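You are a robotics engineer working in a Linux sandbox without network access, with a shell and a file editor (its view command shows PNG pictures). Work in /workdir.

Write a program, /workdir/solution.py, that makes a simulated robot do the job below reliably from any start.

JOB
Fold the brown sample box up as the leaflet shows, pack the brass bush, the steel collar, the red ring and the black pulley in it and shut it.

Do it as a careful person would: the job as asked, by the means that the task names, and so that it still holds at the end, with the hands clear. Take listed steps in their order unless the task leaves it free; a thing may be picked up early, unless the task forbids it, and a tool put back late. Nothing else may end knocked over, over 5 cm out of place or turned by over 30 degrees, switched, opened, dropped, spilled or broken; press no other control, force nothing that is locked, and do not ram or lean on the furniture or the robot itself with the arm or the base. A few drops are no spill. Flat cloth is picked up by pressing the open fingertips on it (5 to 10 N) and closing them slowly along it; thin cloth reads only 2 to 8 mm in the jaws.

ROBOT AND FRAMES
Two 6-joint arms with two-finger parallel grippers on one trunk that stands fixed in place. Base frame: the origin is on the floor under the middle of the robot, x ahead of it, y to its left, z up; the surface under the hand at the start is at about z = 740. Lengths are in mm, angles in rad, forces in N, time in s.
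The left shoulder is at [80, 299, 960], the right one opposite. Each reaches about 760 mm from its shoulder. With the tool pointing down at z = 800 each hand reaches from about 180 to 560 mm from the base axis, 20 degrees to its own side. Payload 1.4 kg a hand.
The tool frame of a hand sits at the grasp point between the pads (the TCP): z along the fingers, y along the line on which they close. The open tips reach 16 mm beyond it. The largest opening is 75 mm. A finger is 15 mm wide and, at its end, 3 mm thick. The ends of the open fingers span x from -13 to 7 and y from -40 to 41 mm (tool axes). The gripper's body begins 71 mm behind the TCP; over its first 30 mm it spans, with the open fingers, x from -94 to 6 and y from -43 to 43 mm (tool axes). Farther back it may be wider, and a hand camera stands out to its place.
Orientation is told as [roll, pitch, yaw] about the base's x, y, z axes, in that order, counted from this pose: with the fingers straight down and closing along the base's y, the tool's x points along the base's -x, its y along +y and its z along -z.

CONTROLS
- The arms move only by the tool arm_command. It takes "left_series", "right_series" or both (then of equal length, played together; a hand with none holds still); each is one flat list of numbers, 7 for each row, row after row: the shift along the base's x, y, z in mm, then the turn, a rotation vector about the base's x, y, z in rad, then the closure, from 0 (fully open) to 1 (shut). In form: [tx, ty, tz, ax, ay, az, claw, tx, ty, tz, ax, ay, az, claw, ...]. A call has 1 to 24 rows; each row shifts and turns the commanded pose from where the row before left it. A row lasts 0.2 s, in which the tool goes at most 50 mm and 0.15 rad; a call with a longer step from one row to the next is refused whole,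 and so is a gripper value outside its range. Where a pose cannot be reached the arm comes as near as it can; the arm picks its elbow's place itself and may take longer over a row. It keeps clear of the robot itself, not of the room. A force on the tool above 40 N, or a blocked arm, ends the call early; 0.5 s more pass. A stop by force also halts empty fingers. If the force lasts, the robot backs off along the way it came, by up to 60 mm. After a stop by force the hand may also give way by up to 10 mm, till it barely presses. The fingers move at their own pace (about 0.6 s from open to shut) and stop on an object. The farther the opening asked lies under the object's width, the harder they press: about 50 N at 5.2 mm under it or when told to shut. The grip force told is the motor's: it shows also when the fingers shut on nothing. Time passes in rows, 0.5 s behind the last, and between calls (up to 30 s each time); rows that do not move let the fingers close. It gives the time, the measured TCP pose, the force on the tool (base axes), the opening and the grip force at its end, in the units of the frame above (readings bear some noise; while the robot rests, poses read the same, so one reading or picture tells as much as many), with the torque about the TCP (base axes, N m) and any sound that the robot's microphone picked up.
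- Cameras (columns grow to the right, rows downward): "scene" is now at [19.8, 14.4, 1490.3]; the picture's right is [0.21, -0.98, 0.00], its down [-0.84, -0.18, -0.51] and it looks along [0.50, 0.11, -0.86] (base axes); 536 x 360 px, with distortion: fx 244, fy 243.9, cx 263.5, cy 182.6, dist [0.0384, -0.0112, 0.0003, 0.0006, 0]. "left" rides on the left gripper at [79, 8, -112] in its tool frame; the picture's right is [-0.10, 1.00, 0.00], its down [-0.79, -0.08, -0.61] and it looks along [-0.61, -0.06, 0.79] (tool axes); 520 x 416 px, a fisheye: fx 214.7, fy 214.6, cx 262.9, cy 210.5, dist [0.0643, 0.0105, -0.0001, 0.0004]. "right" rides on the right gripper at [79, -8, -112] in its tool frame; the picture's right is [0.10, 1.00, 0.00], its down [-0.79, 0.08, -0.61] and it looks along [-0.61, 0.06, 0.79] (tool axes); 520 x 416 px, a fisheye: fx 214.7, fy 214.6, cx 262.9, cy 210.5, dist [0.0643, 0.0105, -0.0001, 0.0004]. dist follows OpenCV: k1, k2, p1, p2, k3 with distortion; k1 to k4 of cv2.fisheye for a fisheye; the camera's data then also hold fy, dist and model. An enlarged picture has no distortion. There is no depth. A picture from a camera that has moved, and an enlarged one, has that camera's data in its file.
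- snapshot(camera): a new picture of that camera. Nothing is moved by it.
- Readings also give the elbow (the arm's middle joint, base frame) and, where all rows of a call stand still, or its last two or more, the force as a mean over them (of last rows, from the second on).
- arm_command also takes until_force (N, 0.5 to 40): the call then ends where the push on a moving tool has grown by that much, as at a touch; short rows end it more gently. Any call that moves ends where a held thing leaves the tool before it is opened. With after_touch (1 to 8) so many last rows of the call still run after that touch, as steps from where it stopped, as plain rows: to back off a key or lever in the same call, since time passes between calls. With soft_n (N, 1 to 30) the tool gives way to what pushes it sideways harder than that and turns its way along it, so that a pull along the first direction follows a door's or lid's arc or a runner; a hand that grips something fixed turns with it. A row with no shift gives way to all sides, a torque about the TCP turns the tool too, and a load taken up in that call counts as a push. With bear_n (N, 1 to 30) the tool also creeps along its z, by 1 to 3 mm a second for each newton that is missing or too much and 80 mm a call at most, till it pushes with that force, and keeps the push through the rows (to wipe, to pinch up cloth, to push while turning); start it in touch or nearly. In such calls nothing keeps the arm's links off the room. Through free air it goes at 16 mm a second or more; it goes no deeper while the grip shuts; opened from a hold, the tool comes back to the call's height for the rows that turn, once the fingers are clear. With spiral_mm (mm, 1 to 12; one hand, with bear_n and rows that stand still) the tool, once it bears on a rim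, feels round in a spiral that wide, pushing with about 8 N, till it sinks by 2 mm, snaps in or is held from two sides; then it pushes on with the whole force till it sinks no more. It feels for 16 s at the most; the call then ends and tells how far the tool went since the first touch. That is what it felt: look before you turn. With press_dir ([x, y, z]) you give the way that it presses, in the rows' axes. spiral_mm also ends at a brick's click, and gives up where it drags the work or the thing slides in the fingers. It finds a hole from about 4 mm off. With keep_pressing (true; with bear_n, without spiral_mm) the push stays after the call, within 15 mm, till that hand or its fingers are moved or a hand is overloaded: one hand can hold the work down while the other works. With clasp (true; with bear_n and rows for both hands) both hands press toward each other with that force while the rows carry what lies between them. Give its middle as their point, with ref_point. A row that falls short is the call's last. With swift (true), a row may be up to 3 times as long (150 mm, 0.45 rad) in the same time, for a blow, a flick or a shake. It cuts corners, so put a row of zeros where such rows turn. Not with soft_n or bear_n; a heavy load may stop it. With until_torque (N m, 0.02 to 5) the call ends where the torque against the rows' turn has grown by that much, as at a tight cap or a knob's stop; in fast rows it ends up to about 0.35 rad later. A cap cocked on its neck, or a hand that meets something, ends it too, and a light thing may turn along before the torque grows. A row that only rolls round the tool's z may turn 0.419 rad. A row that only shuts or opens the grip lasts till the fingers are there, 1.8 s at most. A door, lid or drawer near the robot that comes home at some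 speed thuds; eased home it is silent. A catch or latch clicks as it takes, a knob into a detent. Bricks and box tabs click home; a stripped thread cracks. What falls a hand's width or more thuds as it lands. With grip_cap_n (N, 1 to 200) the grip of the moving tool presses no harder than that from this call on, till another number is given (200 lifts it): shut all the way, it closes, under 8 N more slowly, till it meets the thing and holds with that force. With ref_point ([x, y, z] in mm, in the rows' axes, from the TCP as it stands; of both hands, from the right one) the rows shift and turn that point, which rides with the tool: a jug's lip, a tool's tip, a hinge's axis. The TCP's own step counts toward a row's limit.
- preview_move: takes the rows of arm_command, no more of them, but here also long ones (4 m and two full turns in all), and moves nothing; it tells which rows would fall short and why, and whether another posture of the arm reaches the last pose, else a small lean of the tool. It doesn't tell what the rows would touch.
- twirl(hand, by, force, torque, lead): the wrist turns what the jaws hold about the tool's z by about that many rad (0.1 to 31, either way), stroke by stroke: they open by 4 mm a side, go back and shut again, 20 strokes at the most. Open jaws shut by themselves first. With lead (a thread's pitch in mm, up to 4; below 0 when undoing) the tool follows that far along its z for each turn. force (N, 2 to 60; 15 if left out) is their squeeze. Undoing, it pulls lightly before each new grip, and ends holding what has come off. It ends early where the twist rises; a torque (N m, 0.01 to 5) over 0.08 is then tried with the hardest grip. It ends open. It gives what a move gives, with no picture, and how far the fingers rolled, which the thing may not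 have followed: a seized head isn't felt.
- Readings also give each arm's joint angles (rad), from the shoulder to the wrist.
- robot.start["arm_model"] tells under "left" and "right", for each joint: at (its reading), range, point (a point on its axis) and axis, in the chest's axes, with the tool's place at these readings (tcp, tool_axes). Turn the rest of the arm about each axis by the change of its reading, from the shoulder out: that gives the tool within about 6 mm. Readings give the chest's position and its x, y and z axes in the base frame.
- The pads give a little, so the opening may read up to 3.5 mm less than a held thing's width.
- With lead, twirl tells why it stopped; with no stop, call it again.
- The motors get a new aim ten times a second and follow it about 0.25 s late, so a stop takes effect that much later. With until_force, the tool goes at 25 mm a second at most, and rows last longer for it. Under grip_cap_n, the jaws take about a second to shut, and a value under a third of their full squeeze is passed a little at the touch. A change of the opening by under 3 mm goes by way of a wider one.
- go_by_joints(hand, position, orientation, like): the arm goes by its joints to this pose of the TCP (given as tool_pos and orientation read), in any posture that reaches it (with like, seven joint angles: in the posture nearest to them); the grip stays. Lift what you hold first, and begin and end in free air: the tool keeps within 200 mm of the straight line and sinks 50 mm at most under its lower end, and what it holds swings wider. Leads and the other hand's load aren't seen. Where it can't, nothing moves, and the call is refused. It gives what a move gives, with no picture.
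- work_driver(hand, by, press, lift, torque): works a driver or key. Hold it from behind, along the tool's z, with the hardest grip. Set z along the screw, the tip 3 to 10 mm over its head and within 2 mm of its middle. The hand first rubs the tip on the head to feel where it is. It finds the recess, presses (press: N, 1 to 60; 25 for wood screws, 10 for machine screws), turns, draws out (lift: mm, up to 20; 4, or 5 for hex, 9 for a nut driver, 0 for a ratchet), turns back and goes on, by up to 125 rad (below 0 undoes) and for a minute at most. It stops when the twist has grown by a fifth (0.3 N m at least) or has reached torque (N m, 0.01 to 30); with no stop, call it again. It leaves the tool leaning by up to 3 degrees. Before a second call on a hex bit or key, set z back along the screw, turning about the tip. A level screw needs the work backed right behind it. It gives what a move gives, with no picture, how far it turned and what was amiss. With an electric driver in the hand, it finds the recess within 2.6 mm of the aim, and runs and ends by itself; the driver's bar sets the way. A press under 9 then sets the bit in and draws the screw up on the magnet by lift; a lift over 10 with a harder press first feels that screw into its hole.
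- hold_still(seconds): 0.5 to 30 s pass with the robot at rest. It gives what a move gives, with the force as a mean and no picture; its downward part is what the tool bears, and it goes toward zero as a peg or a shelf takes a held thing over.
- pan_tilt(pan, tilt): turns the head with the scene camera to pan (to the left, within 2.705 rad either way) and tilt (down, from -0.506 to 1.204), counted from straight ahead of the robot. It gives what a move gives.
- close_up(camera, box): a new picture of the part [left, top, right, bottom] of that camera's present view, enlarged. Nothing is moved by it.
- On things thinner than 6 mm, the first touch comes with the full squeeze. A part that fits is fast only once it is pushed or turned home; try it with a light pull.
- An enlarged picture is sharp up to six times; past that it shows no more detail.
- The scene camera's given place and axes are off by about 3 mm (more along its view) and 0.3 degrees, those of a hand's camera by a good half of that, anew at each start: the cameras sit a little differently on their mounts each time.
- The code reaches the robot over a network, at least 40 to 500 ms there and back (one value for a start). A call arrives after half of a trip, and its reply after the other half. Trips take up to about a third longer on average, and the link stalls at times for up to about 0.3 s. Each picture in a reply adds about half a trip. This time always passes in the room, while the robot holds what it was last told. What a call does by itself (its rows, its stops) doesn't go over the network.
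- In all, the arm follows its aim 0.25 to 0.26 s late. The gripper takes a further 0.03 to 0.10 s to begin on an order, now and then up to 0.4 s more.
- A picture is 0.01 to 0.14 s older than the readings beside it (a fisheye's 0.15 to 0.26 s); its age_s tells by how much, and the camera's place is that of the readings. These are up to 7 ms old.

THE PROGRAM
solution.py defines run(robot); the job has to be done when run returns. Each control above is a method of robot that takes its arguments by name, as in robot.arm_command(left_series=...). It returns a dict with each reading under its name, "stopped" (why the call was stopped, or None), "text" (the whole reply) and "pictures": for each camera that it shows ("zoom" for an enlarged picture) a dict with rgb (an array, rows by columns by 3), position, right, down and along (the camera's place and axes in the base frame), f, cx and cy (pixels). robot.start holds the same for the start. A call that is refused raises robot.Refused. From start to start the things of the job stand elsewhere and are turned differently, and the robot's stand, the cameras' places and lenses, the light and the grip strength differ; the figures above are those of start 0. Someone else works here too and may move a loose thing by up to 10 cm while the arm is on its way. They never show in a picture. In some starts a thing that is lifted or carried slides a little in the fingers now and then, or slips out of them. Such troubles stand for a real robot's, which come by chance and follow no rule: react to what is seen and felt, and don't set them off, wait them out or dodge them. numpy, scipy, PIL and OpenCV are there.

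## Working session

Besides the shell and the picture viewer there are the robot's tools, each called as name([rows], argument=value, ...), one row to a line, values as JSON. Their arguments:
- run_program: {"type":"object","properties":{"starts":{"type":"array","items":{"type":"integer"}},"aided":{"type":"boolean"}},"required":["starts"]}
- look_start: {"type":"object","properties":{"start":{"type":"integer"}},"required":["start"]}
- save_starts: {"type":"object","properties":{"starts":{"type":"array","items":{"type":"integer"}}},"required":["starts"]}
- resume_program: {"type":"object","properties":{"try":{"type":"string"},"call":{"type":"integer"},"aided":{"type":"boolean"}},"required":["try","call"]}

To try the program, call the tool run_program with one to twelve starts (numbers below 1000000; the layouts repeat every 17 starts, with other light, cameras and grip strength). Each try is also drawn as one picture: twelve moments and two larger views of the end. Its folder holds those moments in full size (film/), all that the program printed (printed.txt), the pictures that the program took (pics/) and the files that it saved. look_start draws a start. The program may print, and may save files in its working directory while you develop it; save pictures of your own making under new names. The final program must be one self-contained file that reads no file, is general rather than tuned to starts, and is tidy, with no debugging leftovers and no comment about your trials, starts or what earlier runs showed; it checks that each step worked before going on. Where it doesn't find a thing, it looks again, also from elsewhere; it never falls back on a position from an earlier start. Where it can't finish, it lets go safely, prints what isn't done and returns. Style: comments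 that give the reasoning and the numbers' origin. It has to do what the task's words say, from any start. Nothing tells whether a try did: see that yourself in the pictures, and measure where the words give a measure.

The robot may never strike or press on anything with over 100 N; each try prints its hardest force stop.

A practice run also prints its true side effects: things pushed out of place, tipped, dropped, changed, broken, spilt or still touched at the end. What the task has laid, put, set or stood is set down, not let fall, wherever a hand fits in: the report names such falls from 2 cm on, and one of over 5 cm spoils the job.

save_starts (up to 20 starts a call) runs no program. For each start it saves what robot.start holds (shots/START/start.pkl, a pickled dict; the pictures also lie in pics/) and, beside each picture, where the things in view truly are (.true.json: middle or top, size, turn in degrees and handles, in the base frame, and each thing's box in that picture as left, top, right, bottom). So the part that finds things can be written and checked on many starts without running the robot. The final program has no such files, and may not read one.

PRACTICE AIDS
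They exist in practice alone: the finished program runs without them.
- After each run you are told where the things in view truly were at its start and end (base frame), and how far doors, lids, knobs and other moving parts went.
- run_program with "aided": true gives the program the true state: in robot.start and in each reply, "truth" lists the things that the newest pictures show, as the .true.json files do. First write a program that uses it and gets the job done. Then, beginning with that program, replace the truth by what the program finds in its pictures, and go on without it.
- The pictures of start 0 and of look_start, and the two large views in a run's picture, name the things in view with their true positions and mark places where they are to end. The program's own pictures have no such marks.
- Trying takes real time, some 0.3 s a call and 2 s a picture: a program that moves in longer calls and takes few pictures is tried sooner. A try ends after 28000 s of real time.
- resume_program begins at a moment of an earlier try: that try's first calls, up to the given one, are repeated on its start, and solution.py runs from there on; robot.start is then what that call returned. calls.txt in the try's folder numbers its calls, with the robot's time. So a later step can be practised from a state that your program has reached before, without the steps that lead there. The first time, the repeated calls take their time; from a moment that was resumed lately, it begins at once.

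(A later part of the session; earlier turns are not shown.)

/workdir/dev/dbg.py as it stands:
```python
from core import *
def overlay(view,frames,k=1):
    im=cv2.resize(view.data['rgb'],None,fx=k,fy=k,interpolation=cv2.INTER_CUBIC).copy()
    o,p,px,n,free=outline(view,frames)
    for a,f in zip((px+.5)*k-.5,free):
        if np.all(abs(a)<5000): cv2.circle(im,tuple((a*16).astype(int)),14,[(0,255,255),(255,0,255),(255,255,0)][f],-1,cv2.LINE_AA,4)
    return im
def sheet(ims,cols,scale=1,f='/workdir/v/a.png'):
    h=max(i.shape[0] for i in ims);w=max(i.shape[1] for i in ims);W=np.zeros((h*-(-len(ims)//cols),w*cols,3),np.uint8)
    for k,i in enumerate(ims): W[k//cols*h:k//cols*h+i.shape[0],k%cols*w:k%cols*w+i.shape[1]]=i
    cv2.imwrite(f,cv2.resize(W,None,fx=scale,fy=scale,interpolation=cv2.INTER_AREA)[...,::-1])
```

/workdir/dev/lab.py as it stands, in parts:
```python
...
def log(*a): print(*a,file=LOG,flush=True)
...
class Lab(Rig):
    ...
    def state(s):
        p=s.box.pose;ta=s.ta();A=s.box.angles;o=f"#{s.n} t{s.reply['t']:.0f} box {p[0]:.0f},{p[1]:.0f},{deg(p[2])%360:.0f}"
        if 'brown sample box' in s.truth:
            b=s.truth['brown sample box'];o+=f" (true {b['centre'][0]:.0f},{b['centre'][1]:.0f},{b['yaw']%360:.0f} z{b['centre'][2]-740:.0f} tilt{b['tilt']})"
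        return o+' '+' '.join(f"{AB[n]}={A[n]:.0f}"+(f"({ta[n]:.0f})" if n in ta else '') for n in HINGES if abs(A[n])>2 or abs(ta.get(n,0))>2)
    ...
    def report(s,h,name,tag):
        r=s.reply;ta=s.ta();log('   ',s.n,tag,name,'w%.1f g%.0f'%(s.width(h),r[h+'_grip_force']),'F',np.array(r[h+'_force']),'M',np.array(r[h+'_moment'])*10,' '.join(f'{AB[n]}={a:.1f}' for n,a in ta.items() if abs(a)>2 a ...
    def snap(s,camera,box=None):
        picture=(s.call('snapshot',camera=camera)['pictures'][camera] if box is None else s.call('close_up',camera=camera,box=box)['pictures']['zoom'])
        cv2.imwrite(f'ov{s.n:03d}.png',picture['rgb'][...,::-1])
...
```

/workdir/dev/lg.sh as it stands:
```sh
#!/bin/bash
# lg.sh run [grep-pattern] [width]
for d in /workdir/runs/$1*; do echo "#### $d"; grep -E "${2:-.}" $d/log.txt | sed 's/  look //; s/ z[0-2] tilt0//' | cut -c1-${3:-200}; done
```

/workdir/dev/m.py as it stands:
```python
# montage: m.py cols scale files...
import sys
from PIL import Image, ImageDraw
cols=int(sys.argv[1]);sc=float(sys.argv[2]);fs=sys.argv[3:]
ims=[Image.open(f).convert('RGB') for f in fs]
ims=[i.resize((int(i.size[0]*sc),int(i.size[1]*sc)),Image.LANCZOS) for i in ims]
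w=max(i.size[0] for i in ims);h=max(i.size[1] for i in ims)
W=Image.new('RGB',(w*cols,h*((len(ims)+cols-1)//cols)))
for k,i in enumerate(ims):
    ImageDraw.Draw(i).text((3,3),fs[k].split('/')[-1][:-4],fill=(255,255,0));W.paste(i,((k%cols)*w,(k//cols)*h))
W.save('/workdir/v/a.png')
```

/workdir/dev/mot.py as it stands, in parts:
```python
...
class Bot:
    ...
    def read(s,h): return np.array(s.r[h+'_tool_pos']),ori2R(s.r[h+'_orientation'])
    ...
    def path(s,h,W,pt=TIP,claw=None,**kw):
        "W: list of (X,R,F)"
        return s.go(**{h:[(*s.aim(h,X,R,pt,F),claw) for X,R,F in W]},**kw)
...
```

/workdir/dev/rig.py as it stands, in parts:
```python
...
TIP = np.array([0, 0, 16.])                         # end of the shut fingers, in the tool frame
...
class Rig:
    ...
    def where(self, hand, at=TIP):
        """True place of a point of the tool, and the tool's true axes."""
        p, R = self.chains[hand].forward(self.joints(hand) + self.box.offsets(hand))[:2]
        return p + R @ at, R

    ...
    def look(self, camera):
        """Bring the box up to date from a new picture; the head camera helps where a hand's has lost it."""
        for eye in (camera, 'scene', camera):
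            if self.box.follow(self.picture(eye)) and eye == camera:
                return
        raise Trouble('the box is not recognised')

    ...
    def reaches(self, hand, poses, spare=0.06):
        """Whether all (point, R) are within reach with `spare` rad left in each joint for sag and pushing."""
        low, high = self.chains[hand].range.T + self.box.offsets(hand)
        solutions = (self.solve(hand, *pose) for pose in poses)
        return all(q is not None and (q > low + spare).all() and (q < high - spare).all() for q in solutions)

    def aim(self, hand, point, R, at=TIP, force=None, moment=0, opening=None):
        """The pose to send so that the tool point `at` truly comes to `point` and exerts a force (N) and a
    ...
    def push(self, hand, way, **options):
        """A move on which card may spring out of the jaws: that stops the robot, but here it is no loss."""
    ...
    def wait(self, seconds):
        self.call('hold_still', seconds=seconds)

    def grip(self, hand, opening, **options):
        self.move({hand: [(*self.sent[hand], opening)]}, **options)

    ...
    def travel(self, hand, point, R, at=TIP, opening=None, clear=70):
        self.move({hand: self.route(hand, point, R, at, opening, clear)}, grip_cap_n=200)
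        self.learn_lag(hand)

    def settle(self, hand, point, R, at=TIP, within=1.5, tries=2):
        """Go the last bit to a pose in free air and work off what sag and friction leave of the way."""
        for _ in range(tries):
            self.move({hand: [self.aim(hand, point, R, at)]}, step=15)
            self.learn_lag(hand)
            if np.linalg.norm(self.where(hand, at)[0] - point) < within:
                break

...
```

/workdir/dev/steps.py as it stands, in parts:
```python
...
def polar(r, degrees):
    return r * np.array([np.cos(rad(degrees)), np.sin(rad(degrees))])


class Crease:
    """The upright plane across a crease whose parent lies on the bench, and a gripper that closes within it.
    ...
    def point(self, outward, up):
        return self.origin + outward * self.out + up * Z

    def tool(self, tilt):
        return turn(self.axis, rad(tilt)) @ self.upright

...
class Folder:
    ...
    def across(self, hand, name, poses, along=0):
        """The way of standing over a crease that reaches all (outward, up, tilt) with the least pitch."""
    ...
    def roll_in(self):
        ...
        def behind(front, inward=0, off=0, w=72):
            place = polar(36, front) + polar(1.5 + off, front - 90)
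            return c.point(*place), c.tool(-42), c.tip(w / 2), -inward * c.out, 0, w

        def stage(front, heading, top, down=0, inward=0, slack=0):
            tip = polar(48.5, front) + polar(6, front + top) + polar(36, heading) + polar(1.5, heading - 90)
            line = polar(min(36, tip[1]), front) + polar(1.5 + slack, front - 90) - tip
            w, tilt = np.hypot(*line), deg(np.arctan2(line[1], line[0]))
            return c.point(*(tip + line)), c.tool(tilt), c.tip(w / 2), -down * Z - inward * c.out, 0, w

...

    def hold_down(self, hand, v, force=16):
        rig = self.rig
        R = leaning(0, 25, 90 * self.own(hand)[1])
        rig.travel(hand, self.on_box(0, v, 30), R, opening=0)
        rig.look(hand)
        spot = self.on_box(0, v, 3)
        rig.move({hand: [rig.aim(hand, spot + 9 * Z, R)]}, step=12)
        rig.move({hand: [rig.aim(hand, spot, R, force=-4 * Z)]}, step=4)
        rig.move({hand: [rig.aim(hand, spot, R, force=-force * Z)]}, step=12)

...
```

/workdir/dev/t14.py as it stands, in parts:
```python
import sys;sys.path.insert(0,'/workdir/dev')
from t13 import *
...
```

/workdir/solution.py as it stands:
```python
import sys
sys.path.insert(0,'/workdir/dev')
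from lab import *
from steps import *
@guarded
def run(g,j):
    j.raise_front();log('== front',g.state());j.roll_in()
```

```bash
cd /workdir; dev/lg.sh 042 . 170 | sed 's/ be[+-]=[^ ]*//g' | tail -24; python3 dev/m.py 4 0.6 $(ls runs/042*/ov*.png | tail -12)
```

```text
right 1.00 135 d0 #167 t345 box 397,-108,357 (true 398,-106,357) to=2(7) in=12(3) s+=81(80) fe+=78(77) s-=79(79) fe-=78(78)
    172 shut inner w50.6 g8 F [-2.  -1.1 15.8] M [ 0.2 -0.1 -0.3] to=7.1 in=3.3
    174 held inner w43.0 g9 F [-1.   0.  12.8] M [ 2.2 -0.3 -0.5] to=22.6 in=33.7
right 1.00 147 d0 #178 t369 box 398,-108,357 (true 398,-106,357) to=3(8) in=18(14) s+=81(80) fe+=78(77) s-=79(79) fe-=78(78)
right 1.00 187 d0 #180 t372 box 397,-108,357 (true 398,-106,357) to=3(8) in=18(14) s+=81(80) fe+=78(77) s-=79(79) fe-=78(78)
    184 pinched inner w2.2 g55 F [-0.9 -0.4  1.6] M [ 1.4 -0.8 -0.7] fr=2.4 to=21.6 in=29.1
    186 over front w2.0 g55 F [-1.1 -1.8  2.5] M [ 0.2 -0.7 -0.2] s-=79.0 fe-=78.2 to=23.7 in=115.7 s+=80.2 fe+=77.1
    187 up front w2.2 g55 F [-1.4 -6.   4.3] M [-2.5  4.4 -3.2] s-=76.0 fe-=87.8 fr=83.8 to=9.9 in=39.0 s+=76.3 fe+=87.8
right 0.99 124 d0 #192 t401 box 393,-106,357 (true 399,-106,358) fr=44(45) to=9(10) in=65(64) s+=81(76) fe+=78(77) s-=79(76) fe-=78(78)
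== front #192 t401 box 393,-106,357 (true 399,-106,358) fr=44(45) to=9(10) in=65(64) s+=81(76) fe+=78(77) s-=79(76) fe-=78(78)
right 0.96 149 d0 #194 t406 box 393,-106,357 (true 399,-106,358) fr=43(45) to=9(10) in=67(64) s+=81(76) fe+=78(77) s-=79(76) fe-=78(78)
    197 72[1. 0.] front w72.0 g0 F [ 0.2 -1.  -0.1] M [-0.7  0.   0. ] s-=75.5 fe-=79.3 fr=58.8 to=10.5 in=64.0 s+=76.3 fe+=79.2
    199 72[-1.  1.] front w72.2 g1 F [ 1.2 -3.1  0.2] M [-2.2  0.3  0.4] s-=74.3 fe-=85.8 fr=78.3 to=10.5 in=64.0 s+=76.3 fe+=85.8
    201 50[-5.  6.] front w50.2 g1 F [-0.6 -2.3  1.2] M [-0.6  0.5  0. ] s-=74.6 fe-=90.9 fr=86.0 to=10.4 in=63.6 s+=76.3 fe+=90.4
    203 43[-5.  4.] front w43.4 g0 F [-2.4 -1.8  2.7] M [ 1.3 -0.4  0.3] s-=75.4 fe-=96.9 fr=90.0 to=10.5 in=65.4 s+=76.3 fe+=96.4
    205 40[-3.  6.] front w40.5 g1 F [ 0.2 -1.7  7.4] M [2.4 0.1 0.1] s-=76.8 fe-=100.9 fr=92.6 to=10.4 in=70.8 s+=76.3 fe+=100.4
    207 36[-4. 10.] front w36.5 g1 F [-2.5 -2.6 10. ] M [ 2.4 -0.2  0.3] s-=78.5 fe-=101.1 fr=92.4 to=11.1 in=78.3 s+=76.3 fe+=100.6
    209 32[-6. 16.] front w33.5 g5 F [-1.8 -1.1 13.1] M [2.6 0.1 0. ] s-=79.5 fe-=101.0 fr=92.2 to=11.9 in=81.4 s+=76.3 fe+=100.5
    211 27[-5. 22.] front w28.8 g13 F [-1.5 -2.3 17.4] M [ 0.2  0.3 -0.2] s-=80.6 fe-=99.8 fr=91.8 to=9.1 in=88.3 s+=76.3 fe+=99.4
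    213 22[-5. 28.] front w24.7 g15 F [-1.7 -4.2 18.4] M [0.  0.4 0.3] s-=81.4 fe-=99.0 fr=91.6 to=8.6 in=92.3 s+=76.3 fe+=98.5
    215 15[-4. 33.] front w19.1 g26 F [-3.  -4.5 19.6] M [1.1 0.3 0.5] s-=82.4 fe-=96.9 fr=91.2 to=4.5 in=101.8 s+=76.3 fe+=96.4
    217 6[ 0. 36.] front w8.5 g38 F [-0.2 -4.5 21. ] M [-0.2  0.3  0.5] s-=85.1 fe-=90.6 fr=90.6 to=14.5 in=121.3 s+=76.3 fe+=90.6
    219 1[ 2. 36.] front w8.3 g36 F [ 0.5 -4.7 23.8] M [-0.3  1.   0.6] s-=85.3 fe-=90.6 fr=90.6 to=14.5 in=122.5 s+=76.3 fe+=90.6
END #220 t436 box 393,-106,357 (true 399,-106,358) fr=43(91) to=9(14) in=67(123) s+=81(76) fe+=78(91) s-=79(85) fe-=78(91)
```

View /workdir/v/a.png

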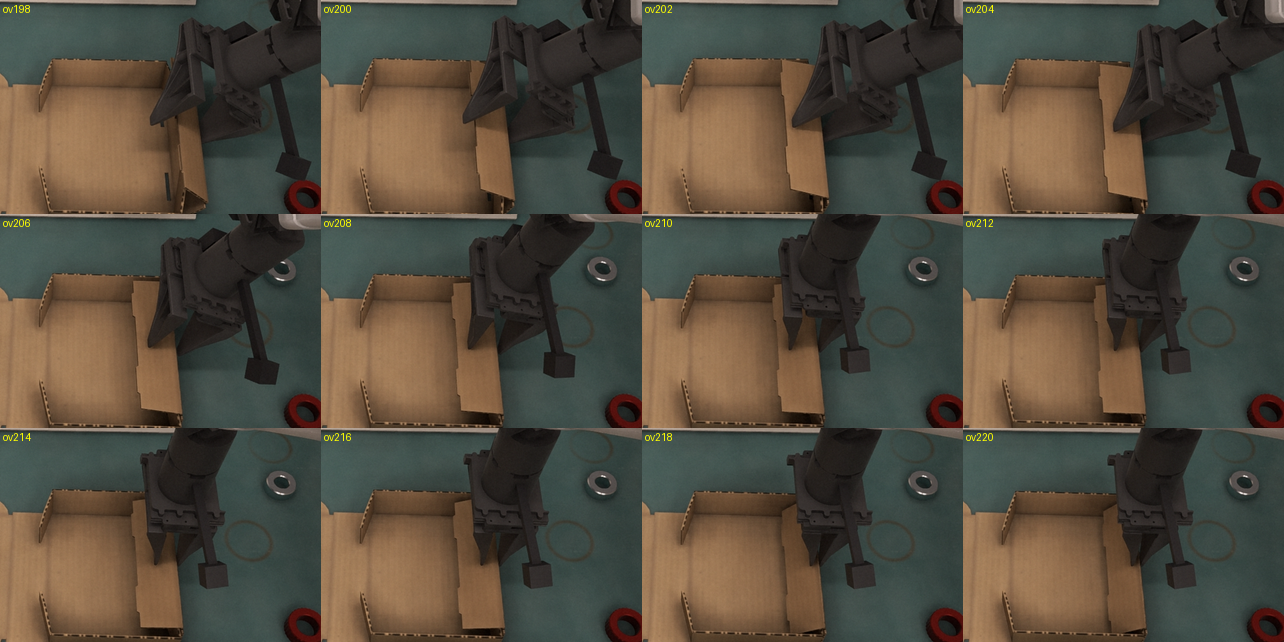

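```bash
cd /workdir
python3 - <<'E'
s=open('dev/steps.py').read()
a=s.index('        def stage(front, heading, top, down=0');b=s.index('    def hold_down')
s=s[:a]+'''        def stage(dip, down=0, inward=0, slack=2):
            """The inner wall so many degrees below level, with the inner tip 36 mm down it."""
            tip = np.array([2 - dip / 15, 55 - dip / 20]) + polar(36, 180 + dip) + polar(1.5, 90 + dip)
            line = np.array([1.5 + slack, min(36, tip[1])]) - tip
            w, tilt = np.hypot(*line), deg(np.arctan2(line[1], line[0]))
            return c.point(*tip), c.tool(tilt), c.tip(-w / 2), -down * Z - inward * c.out, 0, w

        def go(pose):
            rig.push(hand, [rig.aim(hand, *pose)], step=6, spin=0.08, grip_cap_n=200)
            miss = (rig.where(hand, pose[2])[0] - pose[0]) @ np.c_[c.out, Z]
            rig.report(hand, 'front', '%.0f %s %s' % (pose[5], miss.round(), pose[3].round()))
            return miss

        rig.travel(hand, *behind(62, off=32)[:3], 72, clear=130)
        rig.look(hand)
        c = Crease(rig, 'front', **how)
        rig.settle(hand, *behind(62, off=22)[:3])
        for pose in (behind(64, 1.5), behind(76, 3), behind(76, 2, w=50), stage(-12, 1, 1, 6)):
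            go(pose)
        dip, down, inward = -8, 6, 0
        for _ in range(18):
            pose = stage(dip + 13, down, inward)
            miss = go(pose)
            height = pose[0][2] - c.origin[2] + miss[1]
            before, dip = dip, deg(np.arcsin(np.clip((56.5 - height) / 38, -1, 1)))
            down = np.clip(down + np.clip((9 - dip + before) / 2, -3, 3), 2, 22)
            inward = np.clip(inward + np.clip(miss[0] / 3, -1.5, 1.5), -4, 4)
            if dip > 58:
                break
        rig.snap('scene', [210, 130, 330, 220] if hand == 'left' else [260, 150, 380, 240])
        for pose in (stage(78, 4, 1, 0), stage(90, 3, 1, -2)):
            go(pose)
        rig.grip(hand, 0)
        rig.report(hand, 'front', 'shut')
        rig.wait(2)
        rig.report(hand, 'front', 'shut')
        rig.snap('scene', [210, 130, 330, 220] if hand == 'left' else [260, 150, 380, 240])

'''+s[b:]
open('dev/steps.py','w').write(s)
E
sed -i "s/j.raise_front();log('== front',g.state());j.roll_in()/j.roll_in()/" solution.py
```

```text
(no output)
```

resume_program(try="042_start11", call=192, aided=true)

```text
start 11: the program ran to its end; ended at 442 s after 24 calls; force stops 0; side effects: sample box front is still touched; sample box inner is still touched; sample box lid is still touched; picture: runs/043_start11/film.png
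truly, at the start (base frame, mm): brown sample box middle [439.0, -64.0, 741.0], turned 21.0 degrees; brass bush middle [475.0, 361.0, 750.0], turned -2.0 degrees; brown sample box inside top [438.0, -62.0, 743.0], turned 21.0 degrees; steel collar middle [533.0, -351.0, 748.0], turned -146.0 degrees; red ring middle [325.0, -337.0, 749.0], turned 52.0 degrees; black pulley middle [552.0, 215.0, 749.0], turned -129.0 degrees; brown sample box left side middle [331.0, -105.0, 741.0], turned to 0.0 degrees (shut 90.0, open 0.0); brown sample box left front ear middle [367.0, -201.0, 741.0], turned to -0.0 degrees (shut 90.0, open 0.0); brown sample box left back ear middle [296.0, -11.0, 741.0], turned to 0.0 degrees (shut 90.0, open 0.0); brown sample box front wall middle [474.0, -158.0, 741.0], turned to -0.0 degrees (shut 90.0, open 0.0); brown sample box wall top middle [484.0, -184.0, 741.0], turned to -0.0 degrees (shut 90.0, open 0.0); brown sample box inner wall middle [493.0, -209.0, 741.0], turned to 0.0 degrees (shut 90.0, open 0.0); brown sample box back wall middle [404.0, 30.0, 741.0], turned to -0.0 degrees (shut 90.0, open 0.0); brown sample box left lid wing middle [270.0, 86.0, 741.0], turned to 0.0 degrees (shut 90.0, open 0.0); brown sample box lid flap middle [338.0, 205.0, 741.0], turned to 0.0 degrees (shut 90.0, open 0.0); brown sample box right side middle [547.0, -23.0, 741.0], turned to 0.0 degrees (shut 90.0, open 0.0)
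truly, at the end (base frame, mm): brown sample box middle [398.0, -101.0, 743.0], turned -2.0 degrees; brass bush middle [475.0, 361.0, 750.0], turned -2.0 degrees; brown sample box inside top [398.0, -100.0, 744.0], turned -2.0 degrees; steel collar middle [533.0, -351.0, 748.0], turned -146.0 degrees; red ring middle [325.0, -337.0, 749.0], turned 52.0 degrees; black pulley middle [552.0, 215.0, 749.0], turned -129.0 degrees; brown sample box front wall middle [395.0, -178.0, 766.0], turned to 90.6 degrees (shut 90.0, open 0.0); brown sample box inner wall middle [395.0, -172.0, 770.0], turned to 121.6 degrees (shut 90.0, open 0.0); brown sample box wall top middle [395.0, -175.0, 792.0], turned to 57.7 degrees (shut 90.0, open 0.0); brown sample box lid flap middle [410.0, 186.0, 741.0], turned to 0.7 degrees (shut 90.0, open 0.0); brown sample box lid middle [406.0, 95.0, 742.0], turned to 0.4 degrees (shut 90.0, open 0.0); brown sample box left front ear middle [332.0, -172.0, 767.0], turned to 90.0 degrees (shut 90.0, open 0.0); brown sample box right front ear middle [458.0, -178.0, 767.0], turned to 90.0 degrees (shut 90.0, open 0.0); brown sample box left side middle [306.0, -98.0, 767.0], turned to 87.8 degrees (shut 90.0, open 0.0); brown sample box left lid wing middle [301.0, 102.0, 742.0], turned to 0.4 degrees (shut 90.0, open 0.0); brown sample box right lid wing middle [512.0, 93.0, 742.0], turned to 0.2 degrees (shut 90.0, open 0.0)
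truly, parts that move: brown sample box left side turns from 90 (shut) to 0 (open) degrees: 0 at the start, 0 to 87.8 on the way, 87.8 at the end; brown sample box left front ear turns from 90 (shut) to 0 (open) degrees: -0 at the start, -0 to 107.2 on the way, 90 at the end; brown sample box left back ear turns from 90 (shut) to 0 (open) degrees: 0 at the start, 0 to 76.8 on the way, 76.8 at the end; brown sample box front wall turns from 90 (shut) to 0 (open) degrees: -0 at the start, -1.7 to 93.1 on the way, 90.6 at the end; brown sample box wall top turns from 90 (shut) to 0 (open) degrees: -0 at the start, -0.1 to 57.7 on the way, 57.7 at the end; brown sample box inner wall turns from 90 (shut) to 0 (open) degrees: 0 at the start, 0 to 124.7 on the way, 121.6 at the end; brown sample box back wall turns from 90 (shut) to 0 (open) degrees: -0 at the start, -1.2 to -0 on the way, -0 at the end; brown sample box left lid wing turns from 90 (shut) to 0 (open) degrees: 0 at the start, 0 to 0.4 on the way, 0.4 at the end
```

```bash
cd /workdir; dev/lg.sh 043 . 200 | sed 's/ be[+-]=[^ ]*//g; s/ M \[[^]]*\]//' | tail -34; python3 dev/m.py 2 1 $(ls runs/043*/ov*.png | tail -2)
```

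```text
#### /workdir/runs/043_start11
resumed 0.66 /workdir/runs/042_start11/state.pkl call 192
right 0.95 148 d0 #194 t406 box 393,-106,357 (true 399,-106,358) fr=43(45) to=9(10) in=67(64) s+=81(76) fe+=78(77) s-=79(76) fe-=78(78)
    197 72 [0. 0.] [ 0.  1. -0.] front w72.2 g1 F [-1.3 -1.9 -0.4] s-=75.3 fe-=79.8 fr=60.4 to=10.5 in=64.0 s+=76.3 fe+=79.7
    198 72 [-1.  1.] [ 0.  3. -0.] front w72.2 g1 F [-0.4 -2.7  1. ] s-=74.4 fe-=84.5 fr=74.6 to=10.5 in=64.0 s+=76.3 fe+=84.6
    199 50 [-4.  5.] [ 0.  2. -0.] front w50.2 g0 F [-1.8 -1.2  1.1] s-=74.6 fe-=87.2 fr=82.1 to=11.0 in=67.6 s+=76.3 fe+=87.1
    200 49 [-0.  2.] [ 0.  1. -1.] front w49.7 g2 F [-0.5 -0.6  0.5] s-=74.8 fe-=89.9 fr=81.4 to=11.3 in=73.7 s+=76.3 fe+=89.6
    201 42 [-2.  4.] [ 0.  0. -6.] front w42.1 g2 F [-0.1 -0.2  7. ] s-=77.4 fe-=106.3 fr=93.0 to=10.7 in=74.8 s+=76.3 fe+=105.9
    202 40 [-2.  6.] [-0. -1. -7.] front w40.3 g2 F [-1.1  1.4  6.4] s-=78.9 fe-=107.0 fr=93.1 to=12.1 in=77.7 s+=76.3 fe+=106.6
    203 39 [-1.  7.] [-0. -1. -9.] front w39.4 g3 F [-0.6  0.8  9.3] s-=79.5 fe-=106.9 fr=92.9 to=12.4 in=79.2 s+=76.3 fe+=106.5
    204 38 [-1.  7.] [ -0.  -2. -12.] front w39.2 g2 F [-1.2  1.1 13.1] s-=80.1 fe-=107.2 fr=93.0 to=13.1 in=79.8 s+=76.3 fe+=106.8
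    205 38 [-1.  7.] [ -0.  -2. -15.] front w38.5 g4 F [-1.1  1.  14.5] s-=81.0 fe-=106.8 fr=92.5 to=13.9 in=81.6 s+=76.3 fe+=106.4
    206 37 [-1.  7.] [ -0.  -2. -18.] front w38.3 g3 F [-0.5  1.3 17.1] s-=81.7 fe-=106.5 fr=92.3 to=14.0 in=83.5 s+=76.3 fe+=106.1
    207 37 [-0.  7.] [ -0.  -2. -21.] front w37.4 g7 F [ 0.3  1.4 21.5] s-=82.9 fe-=105.7 fr=91.9 to=14.0 in=86.9 s+=76.3 fe+=105.3
    208 36 [-0.  7.] [ -0.  -2. -22.] front w37.1 g5 F [-0.5  1.  21.7] s-=83.7 fe-=104.9 fr=91.7 to=14.0 in=89.4 s+=76.3 fe+=104.6
    209 35 [  8. -26.] [ -0.  -2. -22.] front w35.3 g2 F [0.5 2.3 3.3] s-=86.0 fe-=89.5 fr=89.6 to=30.3 in=118.7 s+=86.2 fe+=89.5
   > 211 stopped in row 6 (right hand): the held thing left the tool; the commanded pose is now the measured one
    212 14 [-3. -7.] [ 0.  1. -4.] front w13.5 g6 F [ 1.7  0.3 -1.5] s-=87.5 fe-=89.9 fr=90.5 to=49.6 in=123.6 s+=86.2 fe+=89.9
    213 5 [-3. -5.] [ 0.  1. -3.] front w8.5 g41 F [-0.7 -0.5 -0.9] s-=87.7 fe-=90.0 fr=90.6 to=56.4 in=122.8 s+=86.2 fe+=90.0
    214 shut front w8.5 g41 F [-0.4  0.3 -0.9] s-=87.7 fe-=90.0 fr=90.6 to=57.3 in=122.0 s+=86.2 fe+=90.0
    215 shut front w8.5 g40 F [0.3 1.5 0.9] s-=87.8 fe-=90.0 fr=90.6 to=57.7 in=121.6 s+=86.2 fe+=90.0
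END #216 t441 box 393,-106,357 (true 398,-101,358 z3 tilt1) fr=43(91) to=9(58) in=67(122) s+=81(86) fe+=78(90) s-=79(88) fe-=78(90)
```

View /workdir/v/a.png

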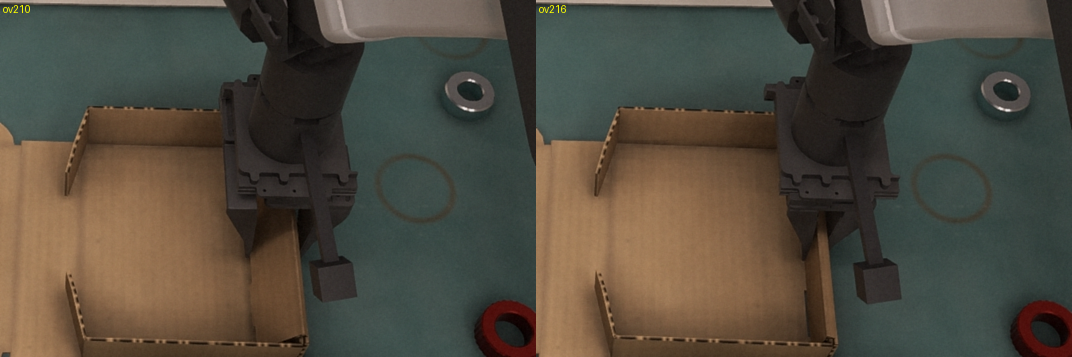

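```bash
cd /workdir
python3 - <<'E'
s=open('dev/steps.py').read()
a=s.index('        def stage(dip, down=0');b=s.index('    def hold_down')
s=s[:a]+'''        def stage(dip, down=0, inward=0, slack=2):
            """The inner wall so many degrees below level, with the inner tip 32 mm down it."""
            lean = np.interp(dip, (20, 80), (6, 0))
            tip = np.array([lean - dip / 15, 55 - dip / 20]) + polar(32, 180 + dip) + polar(1.5, 90 + dip)
            line = np.array([0.75 * lean + 1.5 + slack, min(36, tip[1])]) - tip
            w, tilt = np.hypot(*line), deg(np.arctan2(line[1], line[0]))
            return c.point(*tip), c.tool(tilt), c.tip(-w / 2), -down * Z - inward * c.out, 0, w

        def go(pose, cap=200, opening=None):
            rig.push(hand, [rig.aim(hand, *pose[:5], pose[5] if opening is None else opening)], step=6, spin=0.08, grip_cap_n=cap)
            miss = (rig.where(hand, pose[2])[0] - pose[0]) @ np.c_[c.out, Z]
            rig.report(hand, 'front', '%.0f %s %s' % (pose[5], miss.round(), pose[3].round()))
            return miss

        rig.travel(hand, *behind(62, off=32)[:3], 72, clear=130)
        rig.look(hand)
        c = Crease(rig, 'front', **how)
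        rig.settle(hand, *behind(62, off=22)[:3])
        for pose in (behind(64, 1.5), behind(76, 3), behind(76, 2, w=50), stage(-12, 1, 0, 4)):
            go(pose)
        dip, down, inward = -10, 4, -2
        for _ in range(18):
            pose = stage(dip + 12, down, inward)
            miss = go(pose)
            height = pose[0][2] - c.origin[2] + miss[1]
            before, dip = dip, deg(np.arcsin(np.clip((56.5 - height) / 34, -1, 1)))
            down = np.clip(down + np.clip((9 - dip + before) / 2, -3, 3), 2, 24)
            inward = np.clip(inward + np.clip(miss[0] / 3, -1.5, 1.5), -5, 4)
            if dip > 58:
                break
        for pose in (stage(72, 6, 0, 0), stage(82, 8, 0, 0)):
            go(pose)
        for cap, down in ((10, 10), (10, 18), (15, 26), (15, 30), (20, 33)):
            go(stage(90, down, 0, 0), cap, 0)
            rig.wait(2)
            rig.report(hand, 'front', 'shut')
        rig.snap('scene', [210, 130, 330, 220] if hand == 'left' else [260, 150, 380, 240])
        go(stage(90, 5, 0, 0), 20, 0)
        for w in (14, 22):
            go(stage(90, 2, 0, 0)[:2] + (c.tip(-4.5),) + stage(90, 2, 0, 0)[3:], 20, w)

'''+s[b:]
open('dev/steps.py','w').write(s)
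E
```

```text
(no output)
```

resume_program(try="042_start11", call=192, aided=true)

```text
start 11: the program ran to its end; ended at 464 s after 34 calls; force stops 0; side effects: sample box front is still touched; sample box inner is still touched; sample box lid is still touched; picture: runs/044_start11/film.png
truly, at the start (base frame, mm): brown sample box middle [439.0, -64.0, 741.0], turned 21.0 degrees; brass bush middle [475.0, 361.0, 750.0], turned -2.0 degrees; brown sample box inside top [438.0, -62.0, 743.0], turned 21.0 degrees; steel collar middle [533.0, -351.0, 748.0], turned -146.0 degrees; red ring middle [325.0, -337.0, 749.0], turned 52.0 degrees; black pulley middle [552.0, 215.0, 749.0], turned -129.0 degrees; brown sample box left side middle [331.0, -105.0, 741.0], turned to 0.0 degrees (shut 90.0, open 0.0); brown sample box left front ear middle [367.0, -201.0, 741.0], turned to -0.0 degrees (shut 90.0, open 0.0); brown sample box left back ear middle [296.0, -11.0, 741.0], turned to 0.0 degrees (shut 90.0, open 0.0); brown sample box front wall middle [474.0, -158.0, 741.0], turned to -0.0 degrees (shut 90.0, open 0.0); brown sample box wall top middle [484.0, -184.0, 741.0], turned to -0.0 degrees (shut 90.0, open 0.0); brown sample box inner wall middle [493.0, -209.0, 741.0], turned to 0.0 degrees (shut 90.0, open 0.0); brown sample box back wall middle [404.0, 30.0, 741.0], turned to -0.0 degrees (shut 90.0, open 0.0); brown sample box left lid wing middle [270.0, 86.0, 741.0], turned to 0.0 degrees (shut 90.0, open 0.0); brown sample box lid flap middle [338.0, 205.0, 741.0], turned to 0.0 degrees (shut 90.0, open 0.0); brown sample box right side middle [547.0, -23.0, 741.0], turned to 0.0 degrees (shut 90.0, open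 0.0)
truly, at the end (base frame, mm): brown sample box middle [399.0, -116.0, 744.0], turned -2.0 degrees; brass bush middle [475.0, 361.0, 750.0], turned -2.0 degrees; brown sample box inside top [399.0, -114.0, 745.0], turned -2.0 degrees; steel collar middle [533.0, -351.0, 748.0], turned -146.0 degrees; red ring middle [325.0, -337.0, 749.0], turned 52.0 degrees; black pulley middle [552.0, 215.0, 749.0], turned -129.0 degrees; brown sample box inner wall middle [396.0, -180.0, 775.0], turned to 113.6 degrees (shut 90.0, open 0.0); brown sample box front wall middle [396.0, -192.0, 770.0], turned to 89.5 degrees (shut 90.0, open 0.0); brown sample box wall top middle [396.0, -189.0, 796.0], turned to 47.6 degrees (shut 90.0, open 0.0); brown sample box lid flap middle [409.0, 171.0, 742.0], turned to 1.1 degrees (shut 90.0, open 0.0); brown sample box left front ear middle [333.0, -187.0, 771.0], turned to 89.6 degrees (shut 90.0, open 0.0); brown sample box lid middle [406.0, 80.0, 741.0], turned to 0.4 degrees (shut 90.0, open 0.0); brown sample box right front ear middle [459.0, -191.0, 771.0], turned to 89.6 degrees (shut 90.0, open 0.0); brown sample box left side middle [306.0, -112.0, 768.0], turned to 87.1 degrees (shut 90.0, open 0.0); brown sample box right side middle [491.0, -119.0, 768.0], turned to 87.1 degrees (shut 90.0, open 0.0); brown sample box left lid wing middle [301.0, 87.0, 742.0], turned to 0.4 degrees (shut 90.0, open 0.0)
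truly, parts that move: brown sample box left side turns from 90 (shut) to 0 (open) degrees: 0 at the start, 0 to 89.3 on the way, 87.1 at the end; brown sample box left front ear turns from 90 (shut) to 0 (open) degrees: -0 at the start, -0 to 109.4 on the way, 89.6 at the end; brown sample box left back ear turns from 90 (shut) to 0 (open) degrees: 0 at the start, 0 to 0 on the way, 0 at the end; brown sample box front wall turns from 90 (shut) to 0 (open) degrees: -0 at the start, -0 to 92.4 on the way, 89.5 at the end; brown sample box wall top turns from 90 (shut) to 0 (open) degrees: -0 at the start, -0 to 60.8 on the way, 47.6 at the end; brown sample box inner wall turns from 90 (shut) to 0 (open) degrees: 0 at the start, 0 to 129.4 on the way, 113.6 at the end; brown sample box back wall turns from 90 (shut) to 0 (open) degrees: -0 at the start, -0 to -0 on the way, -0 at the end; brown sample box left lid wing turns from 90 (shut) to 0 (open) degrees: 0 at the start, 0 to 0.5 on the way, 0.4 at the end
```

```bash
cd /workdir; dev/lg.sh 044 . 200 | sed 's/ be[+-]=[^ ]*//g; s/ M \[[^]]*\]//; s/ s+=.*//' | tail -36
```

```text
#### /workdir/runs/044_start11
resumed 0.76 /workdir/runs/043_start11/state.pkl call 192
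right 0.97 150 d0 #194 t406 box 393,-106,357 (true 399,-106,358) fr=43(45) to=9(10) in=67(64)
    197 72 [1. 1.] [ 0.  1. -0.] front w72.0 g0 F [-1.2 -1.6  1. ] s-=75.3 fe-=79.8 fr=60.3 to=10.5 in=64.0
    198 72 [-0.  1.] [ 0.  3. -0.] front w72.2 g1 F [ 0.6 -3.7  0.4] s-=74.4 fe-=84.3 fr=73.8 to=10.5 in=64.0
    199 50 [-1.  4.] [ 0.  2. -0.] front w50.2 g0 F [-0.9 -1.2  1. ] s-=74.3 fe-=84.6 fr=75.0 to=11.7 in=76.0
    200 44 [1. 2.] [ 0.  0. -1.] front w44.3 g0 F [ 0.7 -1.2  2.1] s-=74.4 fe-=86.6 fr=76.4 to=11.7 in=76.3
    201 39 [2. 6.] [-0. -2. -4.] front w39.4 g2 F [-0.9 -0.5  6.1] s-=74.8 fe-=93.8 fr=81.6 to=11.2 in=76.8
    202 39 [-0.  5.] [-0. -1. -7.] front w39.6 g2 F [0.1 0.7 8.4] s-=75.4 fe-=97.5 fr=84.0 to=11.8 in=76.8
    203 38 [-1.  5.] [ -0.  -1. -10.] front w38.9 g5 F [-0.2  1.2 11.5] s-=76.4 fe-=100.6 fr=86.0 to=12.1 in=77.9
    204 37 [-2.  4.] [ -0.  -2. -13.] front w38.9 g4 F [-0.4  1.3 10.3] s-=78.3 fe-=103.9 fr=88.1 to=12.1 in=81.0
    205 36 [-4.  4.] [ -0.  -2. -14.] front w37.4 g9 F [-2.   2.5 13.2] s-=80.8 fe-=108.2 fr=91.4 to=11.2 in=84.5
    206 34 [-4.  6.] [ -0.  -4. -16.] front w36.4 g12 F [-1.6  2.6 15.4] s-=82.0 fe-=109.4 fr=92.4 to=10.2 in=87.1
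    207 34 [-3.  6.] [ -0.  -5. -19.] front w35.8 g9 F [-0.7  2.8 17.5] s-=82.9 fe-=109.2 fr=92.1 to=11.3 in=87.9
    208 33 [-3.  6.] [ -0.  -5. -22.] front w35.6 g8 F [-1.2  2.8 21.5] s-=83.7 fe-=108.9 fr=91.9 to=12.2 in=88.9
    209 33 [ 14. -25.] [ -0.  -5. -24.] front w32.9 g2 F [0.8 5.  7.4] s-=89.0 fe-=89.9 fr=90.5 to=34.7 in=129.4
    210 17 [ 2. -7.] [ 0.  0. -6.] front w17.6 g4 F [-0.7  0.2  0.1] s-=89.1 fe-=89.9 fr=90.4 to=38.9 in=126.8
   > 211 stopped in row 2 (right hand): the held thing left the tool; the commanded pose is now the measured one
    212 13 [ 4. -8.] [ 0.  0. -8.] front w12.2 g8 F [-1.5 -1.9  0.4] s-=89.2 fe-=90.0 fr=90.6 to=51.5 in=123.2
    213 9 [ 3. -7.] [  0.   0. -10.] front w11.5 g6 F [1.6 0.1 4.4] s-=89.2 fe-=90.0 fr=90.5 to=53.1 in=122.3
    214 shut front w8.8 g11 F [1.9 0.2 3.3] s-=89.3 fe-=90.0 fr=90.6 to=58.9 in=120.5
    215 9 [ 4. -9.] [  0.   0. -18.] front w8.8 g11 F [ 0.7  1.1 12.8] s-=89.3 fe-=90.0 fr=90.5 to=59.7 in=119.7
    216 shut front w8.8 g11 F [ 1.7  1.9 12.1] s-=89.3 fe-=90.0 fr=90.5 to=60.1 in=119.4
    217 9 [  4. -10.] [  0.   0. -26.] front w9.0 g10 F [-1.2 -0.6 16.3] s-=89.3 fe-=90.0 fr=90.5 to=60.3 in=119.1
    218 shut front w9.0 g11 F [-0.5  0.3 16.6] s-=89.3 fe-=90.0 fr=90.5 to=60.6 in=118.9
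    219 9 [  5. -14.] [  0.   0. -30.] front w9.2 g12 F [ 0.   0.  18.8] s-=89.3 fe-=90.0 fr=90.5 to=60.7 in=118.8
    220 shut front w9.0 g11 F [ 0.5  1.6 16.8] s-=89.3 fe-=90.0 fr=90.5 to=60.8 in=118.7
    221 9 [  4. -16.] [  0.   0. -33.] front w8.5 g36 F [ 2.2  0.6 22.1] s-=89.3 fe-=89.9 fr=90.5 to=60.7 in=118.8
    222 shut front w8.5 g36 F [ 1.5  2.  21.9] s-=89.3 fe-=89.9 fr=90.5 to=60.7 in=118.8
    224 9 [ 4. -9.] [ 0.  0. -5.] front w8.5 g36 F [ 3.2  1.6 -1.3] s-=89.2 fe-=89.9 fr=90.5 to=60.0 in=119.4
    225 9 [ 4. -3.] [ 0.  0. -2.] front w9.2 g22 F [-2.9  0.1 -0.1] s-=88.8 fe-=90.0 fr=90.6 to=55.6 in=123.2
    226 9 [ 5. -2.] [ 0.  0. -2.] front w22.0 g2 F [-1.7 -0.7  0.5] s-=87.1 fe-=89.6 fr=89.5 to=47.6 in=113.6
END #226 t464 box 393,-106,357 (true 399,-116,358 z4 tilt1) fr=43(90) to=9(48) in=67(114)
```

```bash
cd /workdir; cat > solution.py <<'E'
import sys
sys.path.insert(0,'/workdir/dev')
from lab import *
from steps import *
@guarded
def run(g,j):
    h=j.lead
    g.snap(h);g.snap(h,[150,0,370,176])
    how=j.across(h,'front',[(45,55,-42),(-5,15,0)],0);c=Crease(g,'front',**how)
    p,R=g.where(h,c.tip(4.5));L=50-(p-c.origin)[2];log('L',L,(p-c.origin)@np.c_[c.out,Z],how)
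    corner=p+L*Z
    for d,m in((0,0),(3,800),(7,1300),(11,1500),(15,1600),(20,1700),(25,1800)):
        w=(9+L*np.sin(rad(d)))/np.cos(rad(d))
        g.push(h,[g.aim(h,corner,c.tool(d),c.tip(w/2)-L*Z,-18*Z,m*c.axis,0)],step=8,spin=.05,grip_cap_n=30)
        R=g.where(h)[1];g.report(h,'front','rock %d is %.0f'%(d,deg(np.arcsin(R[:,2]@c.out))))
    g.snap(h,[150,0,370,176])
    p,R=g.where(h,c.tip(0))
    g.push(h,[g.aim(h,corner,c.tool(0),c.tip(4.5)-L*Z,-8*Z,0,20)],step=8,spin=.05)
    g.grip(h,45);g.report(h,'front','open');g.snap(h);log(g.state())
E
```

```text
(no output)
```

resume_program(try="044_start11", call=218, aided=true)

```text
start 11: the program ran to its end; ended at 469 s after 14 calls; force stops 0; side effects: sample box front is still touched; sample box inner is still touched; picture: runs/045_start11/film.png
truly, at the start (base frame, mm): brown sample box middle [439.0, -64.0, 741.0], turned 21.0 degrees; brass bush middle [475.0, 361.0, 750.0], turned -2.0 degrees; brown sample box inside top [438.0, -62.0, 743.0], turned 21.0 degrees; steel collar middle [533.0, -351.0, 748.0], turned -146.0 degrees; red ring middle [325.0, -337.0, 749.0], turned 52.0 degrees; black pulley middle [552.0, 215.0, 749.0], turned -129.0 degrees; brown sample box left side middle [331.0, -105.0, 741.0], turned to 0.0 degrees (shut 90.0, open 0.0); brown sample box left front ear middle [367.0, -201.0, 741.0], turned to -0.0 degrees (shut 90.0, open 0.0); brown sample box left back ear middle [296.0, -11.0, 741.0], turned to 0.0 degrees (shut 90.0, open 0.0); brown sample box front wall middle [474.0, -158.0, 741.0], turned to -0.0 degrees (shut 90.0, open 0.0); brown sample box wall top middle [484.0, -184.0, 741.0], turned to -0.0 degrees (shut 90.0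, open 0.0); brown sample box inner wall middle [493.0, -209.0, 741.0], turned to 0.0 degrees (shut 90.0, open 0.0); brown sample box back wall middle [404.0, 30.0, 741.0], turned to -0.0 degrees (shut 90.0, open 0.0); brown sample box left lid wing middle [270.0, 86.0, 741.0], turned to 0.0 degrees (shut 90.0, open 0.0); brown sample box lid flap middle [338.0, 205.0, 741.0], turned to 0.0 degrees (shut 90.0, open 0.0); brown sample box right side middle [547.0, -23.0, 741.0], turned to 0.0 degrees (shut 90.0, open 0.0)
truly, at the end (base frame, mm): brown sample box middle [398.0, -127.0, 742.0], turned -2.0 degrees; brass bush middle [475.0, 361.0, 750.0], turned -2.0 degrees; brown sample box inside top [398.0, -126.0, 743.0], turned -2.0 degrees; steel collar middle [533.0, -351.0, 748.0], turned -146.0 degrees; red ring middle [325.0, -337.0, 749.0], turned 52.0 degrees; black pulley middle [552.0, 215.0, 749.0], turned -129.0 degrees; brown sample box front wall middle [395.0, -208.0, 765.0], turned to 80.3 degrees (shut 90.0, open 0.0); brown sample box lid flap middle [408.0, 160.0, 742.0], turned to 0.3 degrees (shut 90.0, open 0.0); brown sample box inner wall middle [395.0, -187.0, 786.0], turned to 83.3 degrees (shut 90.0, open 0.0); brown sample box wall top middle [395.0, -210.0, 792.0], turned to 38.9 degrees (shut 90.0, open 0.0); brown sample box left front ear middle [331.0, -199.0, 767.0], turned to 88.5 degrees (shut 90.0, open 0.0); brown sample box right front ear middle [458.0, -203.0, 767.0], turned to 88.5 degrees (shut 90.0, open 0.0); brown sample box lid middle [404.0, 69.0, 741.0], turned to -0.0 degrees (shut 90.0, open 0.0); brown sample box left side middle [305.0, -124.0, 766.0], turned to 86.9 degrees (shut 90.0, open 0.0); brown sample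 box right side middle [490.0, -131.0, 766.0], turned to 86.9 degrees (shut 90.0, open 0.0); brown sample box left lid wing middle [299.0, 76.0, 742.0], turned to 0.4 degrees (shut 90.0, open 0.0)
truly, parts that move: brown sample box left side turns from 90 (shut) to 0 (open) degrees: 0 at the start, 0 to 89.5 on the way, 86.9 at the end; brown sample box left front ear turns from 90 (shut) to 0 (open) degrees: -0 at the start, -0 to 109.4 on the way, 88.5 at the end; brown sample box left back ear turns from 90 (shut) to 0 (open) degrees: 0 at the start, 0 to 0 on the way, 0 at the end; brown sample box front wall turns from 90 (shut) to 0 (open) degrees: -0 at the start, -0 to 92.4 on the way, 80.3 at the end; brown sample box wall top turns from 90 (shut) to 0 (open) degrees: -0 at the start, -0 to 65 on the way, 38.9 at the end; brown sample box inner wall turns from 90 (shut) to 0 (open) degrees: 0 at the start, 0 to 129.4 on the way, 83.3 at the end; brown sample box back wall turns from 90 (shut) to 0 (open) degrees: -0 at the start, -0 to -0 on the way, -0 at the end; brown sample box left lid wing turns from 90 (shut) to 0 (open) degrees: 0 at the start, 0 to 0.5 on the way, 0.4 at the end
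```

```bash
cd /workdir; dev/lg.sh 045 . 200 | sed 's/ be[+-]=[^ ]*//g; s/ s+=.*//' | tail -36; python3 dev/m.py 2 0.9 $(ls runs/045*/ov*.png | tail -4)
```

```text
#### /workdir/runs/045_start11
resumed 0.45 /workdir/runs/044_start11/state.pkl call 218
L 42.003817075772986 [5.8 8. ] {'camera': array([-1., -0., -0.]), 'along': 0, 'pitch': 0}
    221 rock 0 is 0 front w8.6 g28 F [ 2.   1.6 14.6] M [-0.5 -1.7 -0.2] s-=89.3 fe-=90.0 fr=90.5 to=60.5 in=119.0
    222 rock 3 is 3 front w8.8 g29 F [ 0.2  1.5 16.4] M [ 4.  -1.2 -0.5] s-=89.3 fe-=90.0 fr=90.5 to=60.9 in=118.6
    223 rock 7 is 5 front w9.7 g34 F [-1.7 -0.6 16.1] M [13.1  0.   0.5] s-=89.4 fe-=90.0 fr=90.5 to=61.9 in=117.7
    224 rock 11 is 9 front w12.4 g33 F [ 1.2  0.  16.7] M [15.4  0.6  0.6] s-=89.4 fe-=90.0 fr=90.5 to=63.3 in=116.4
    225 rock 15 is 13 front w15.5 g30 F [ 0.6 -0.1 15.3] M [14.7  2.   0.7] s-=89.5 fe-=90.0 fr=90.5 to=64.7 in=115.1
    226 rock 20 is 18 front w19.1 g32 F [-0.4  0.5 15.4] M [14.1  1.3 -0.1] s-=89.5 fe-=90.0 fr=90.5 to=65.0 in=114.8
    227 rock 25 is 23 front w22.3 g32 F [-1.6 -2.4 17. ] M [21.7 -3.   1.1] s-=89.5 fe-=90.0 fr=90.6 to=64.9 in=114.9
   > 229 stopped in row 7 (right hand): the held thing left the tool; the commanded pose is now the measured one
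    231 open front w45.2 g1 F [-0.8 -0.2  0.3] M [ 0.   0.  -0.2] s-=86.9 fe-=88.5 fr=80.3 to=38.9 in=83.3
#232 t468 box 393,-106,357 (true 398,-127,358) fr=43(80) to=9(39) in=67(83)
END #232 t468 box 393,-106,357 (true 398,-127,358) fr=43(80) to=9(39) in=67(83)
```

View /workdir/v/a.png

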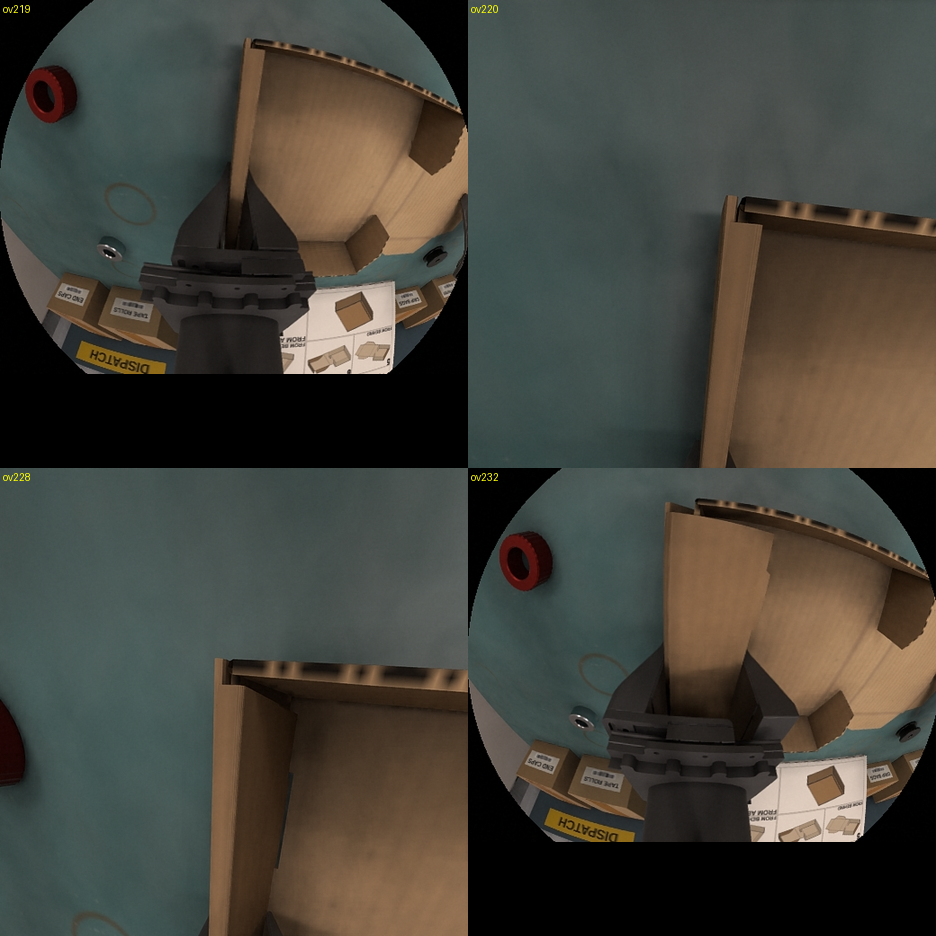

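```bash
cd /workdir
cat > solution.py <<'E'
import sys
sys.path.insert(0,'/workdir/dev')
from lab import *
from steps import *
@guarded
def run(g,j):
    h=j.lead
    c=Crease(g,'front',camera=-X)
    p,R=g.where(h);log((p-c.origin)@np.c_[c.out,Z,X])
    for th in (0,8,14,18,22,26,30,34):
        R=Crease(g,'front',camera=-X,pitch=-th).tool(0)
        log(th,g.reaches(h,[(p,R)],0.02))
        g.push(h,[g.aim(h,p,R,TIP,-16*Z,0,0)],step=8,spin=.05,grip_cap_n=10)
        q,R=g.where(h);g.report(h,'front','pitch %d is %.0f %s'%(th,deg(np.arcsin(-R[0,2])),((q-c.origin)@np.c_[c.out,Z,X]).round()))
        if th in(14,22,30): g.snap('scene',[260,130,380,220])
E
```

```text
(no output)
```

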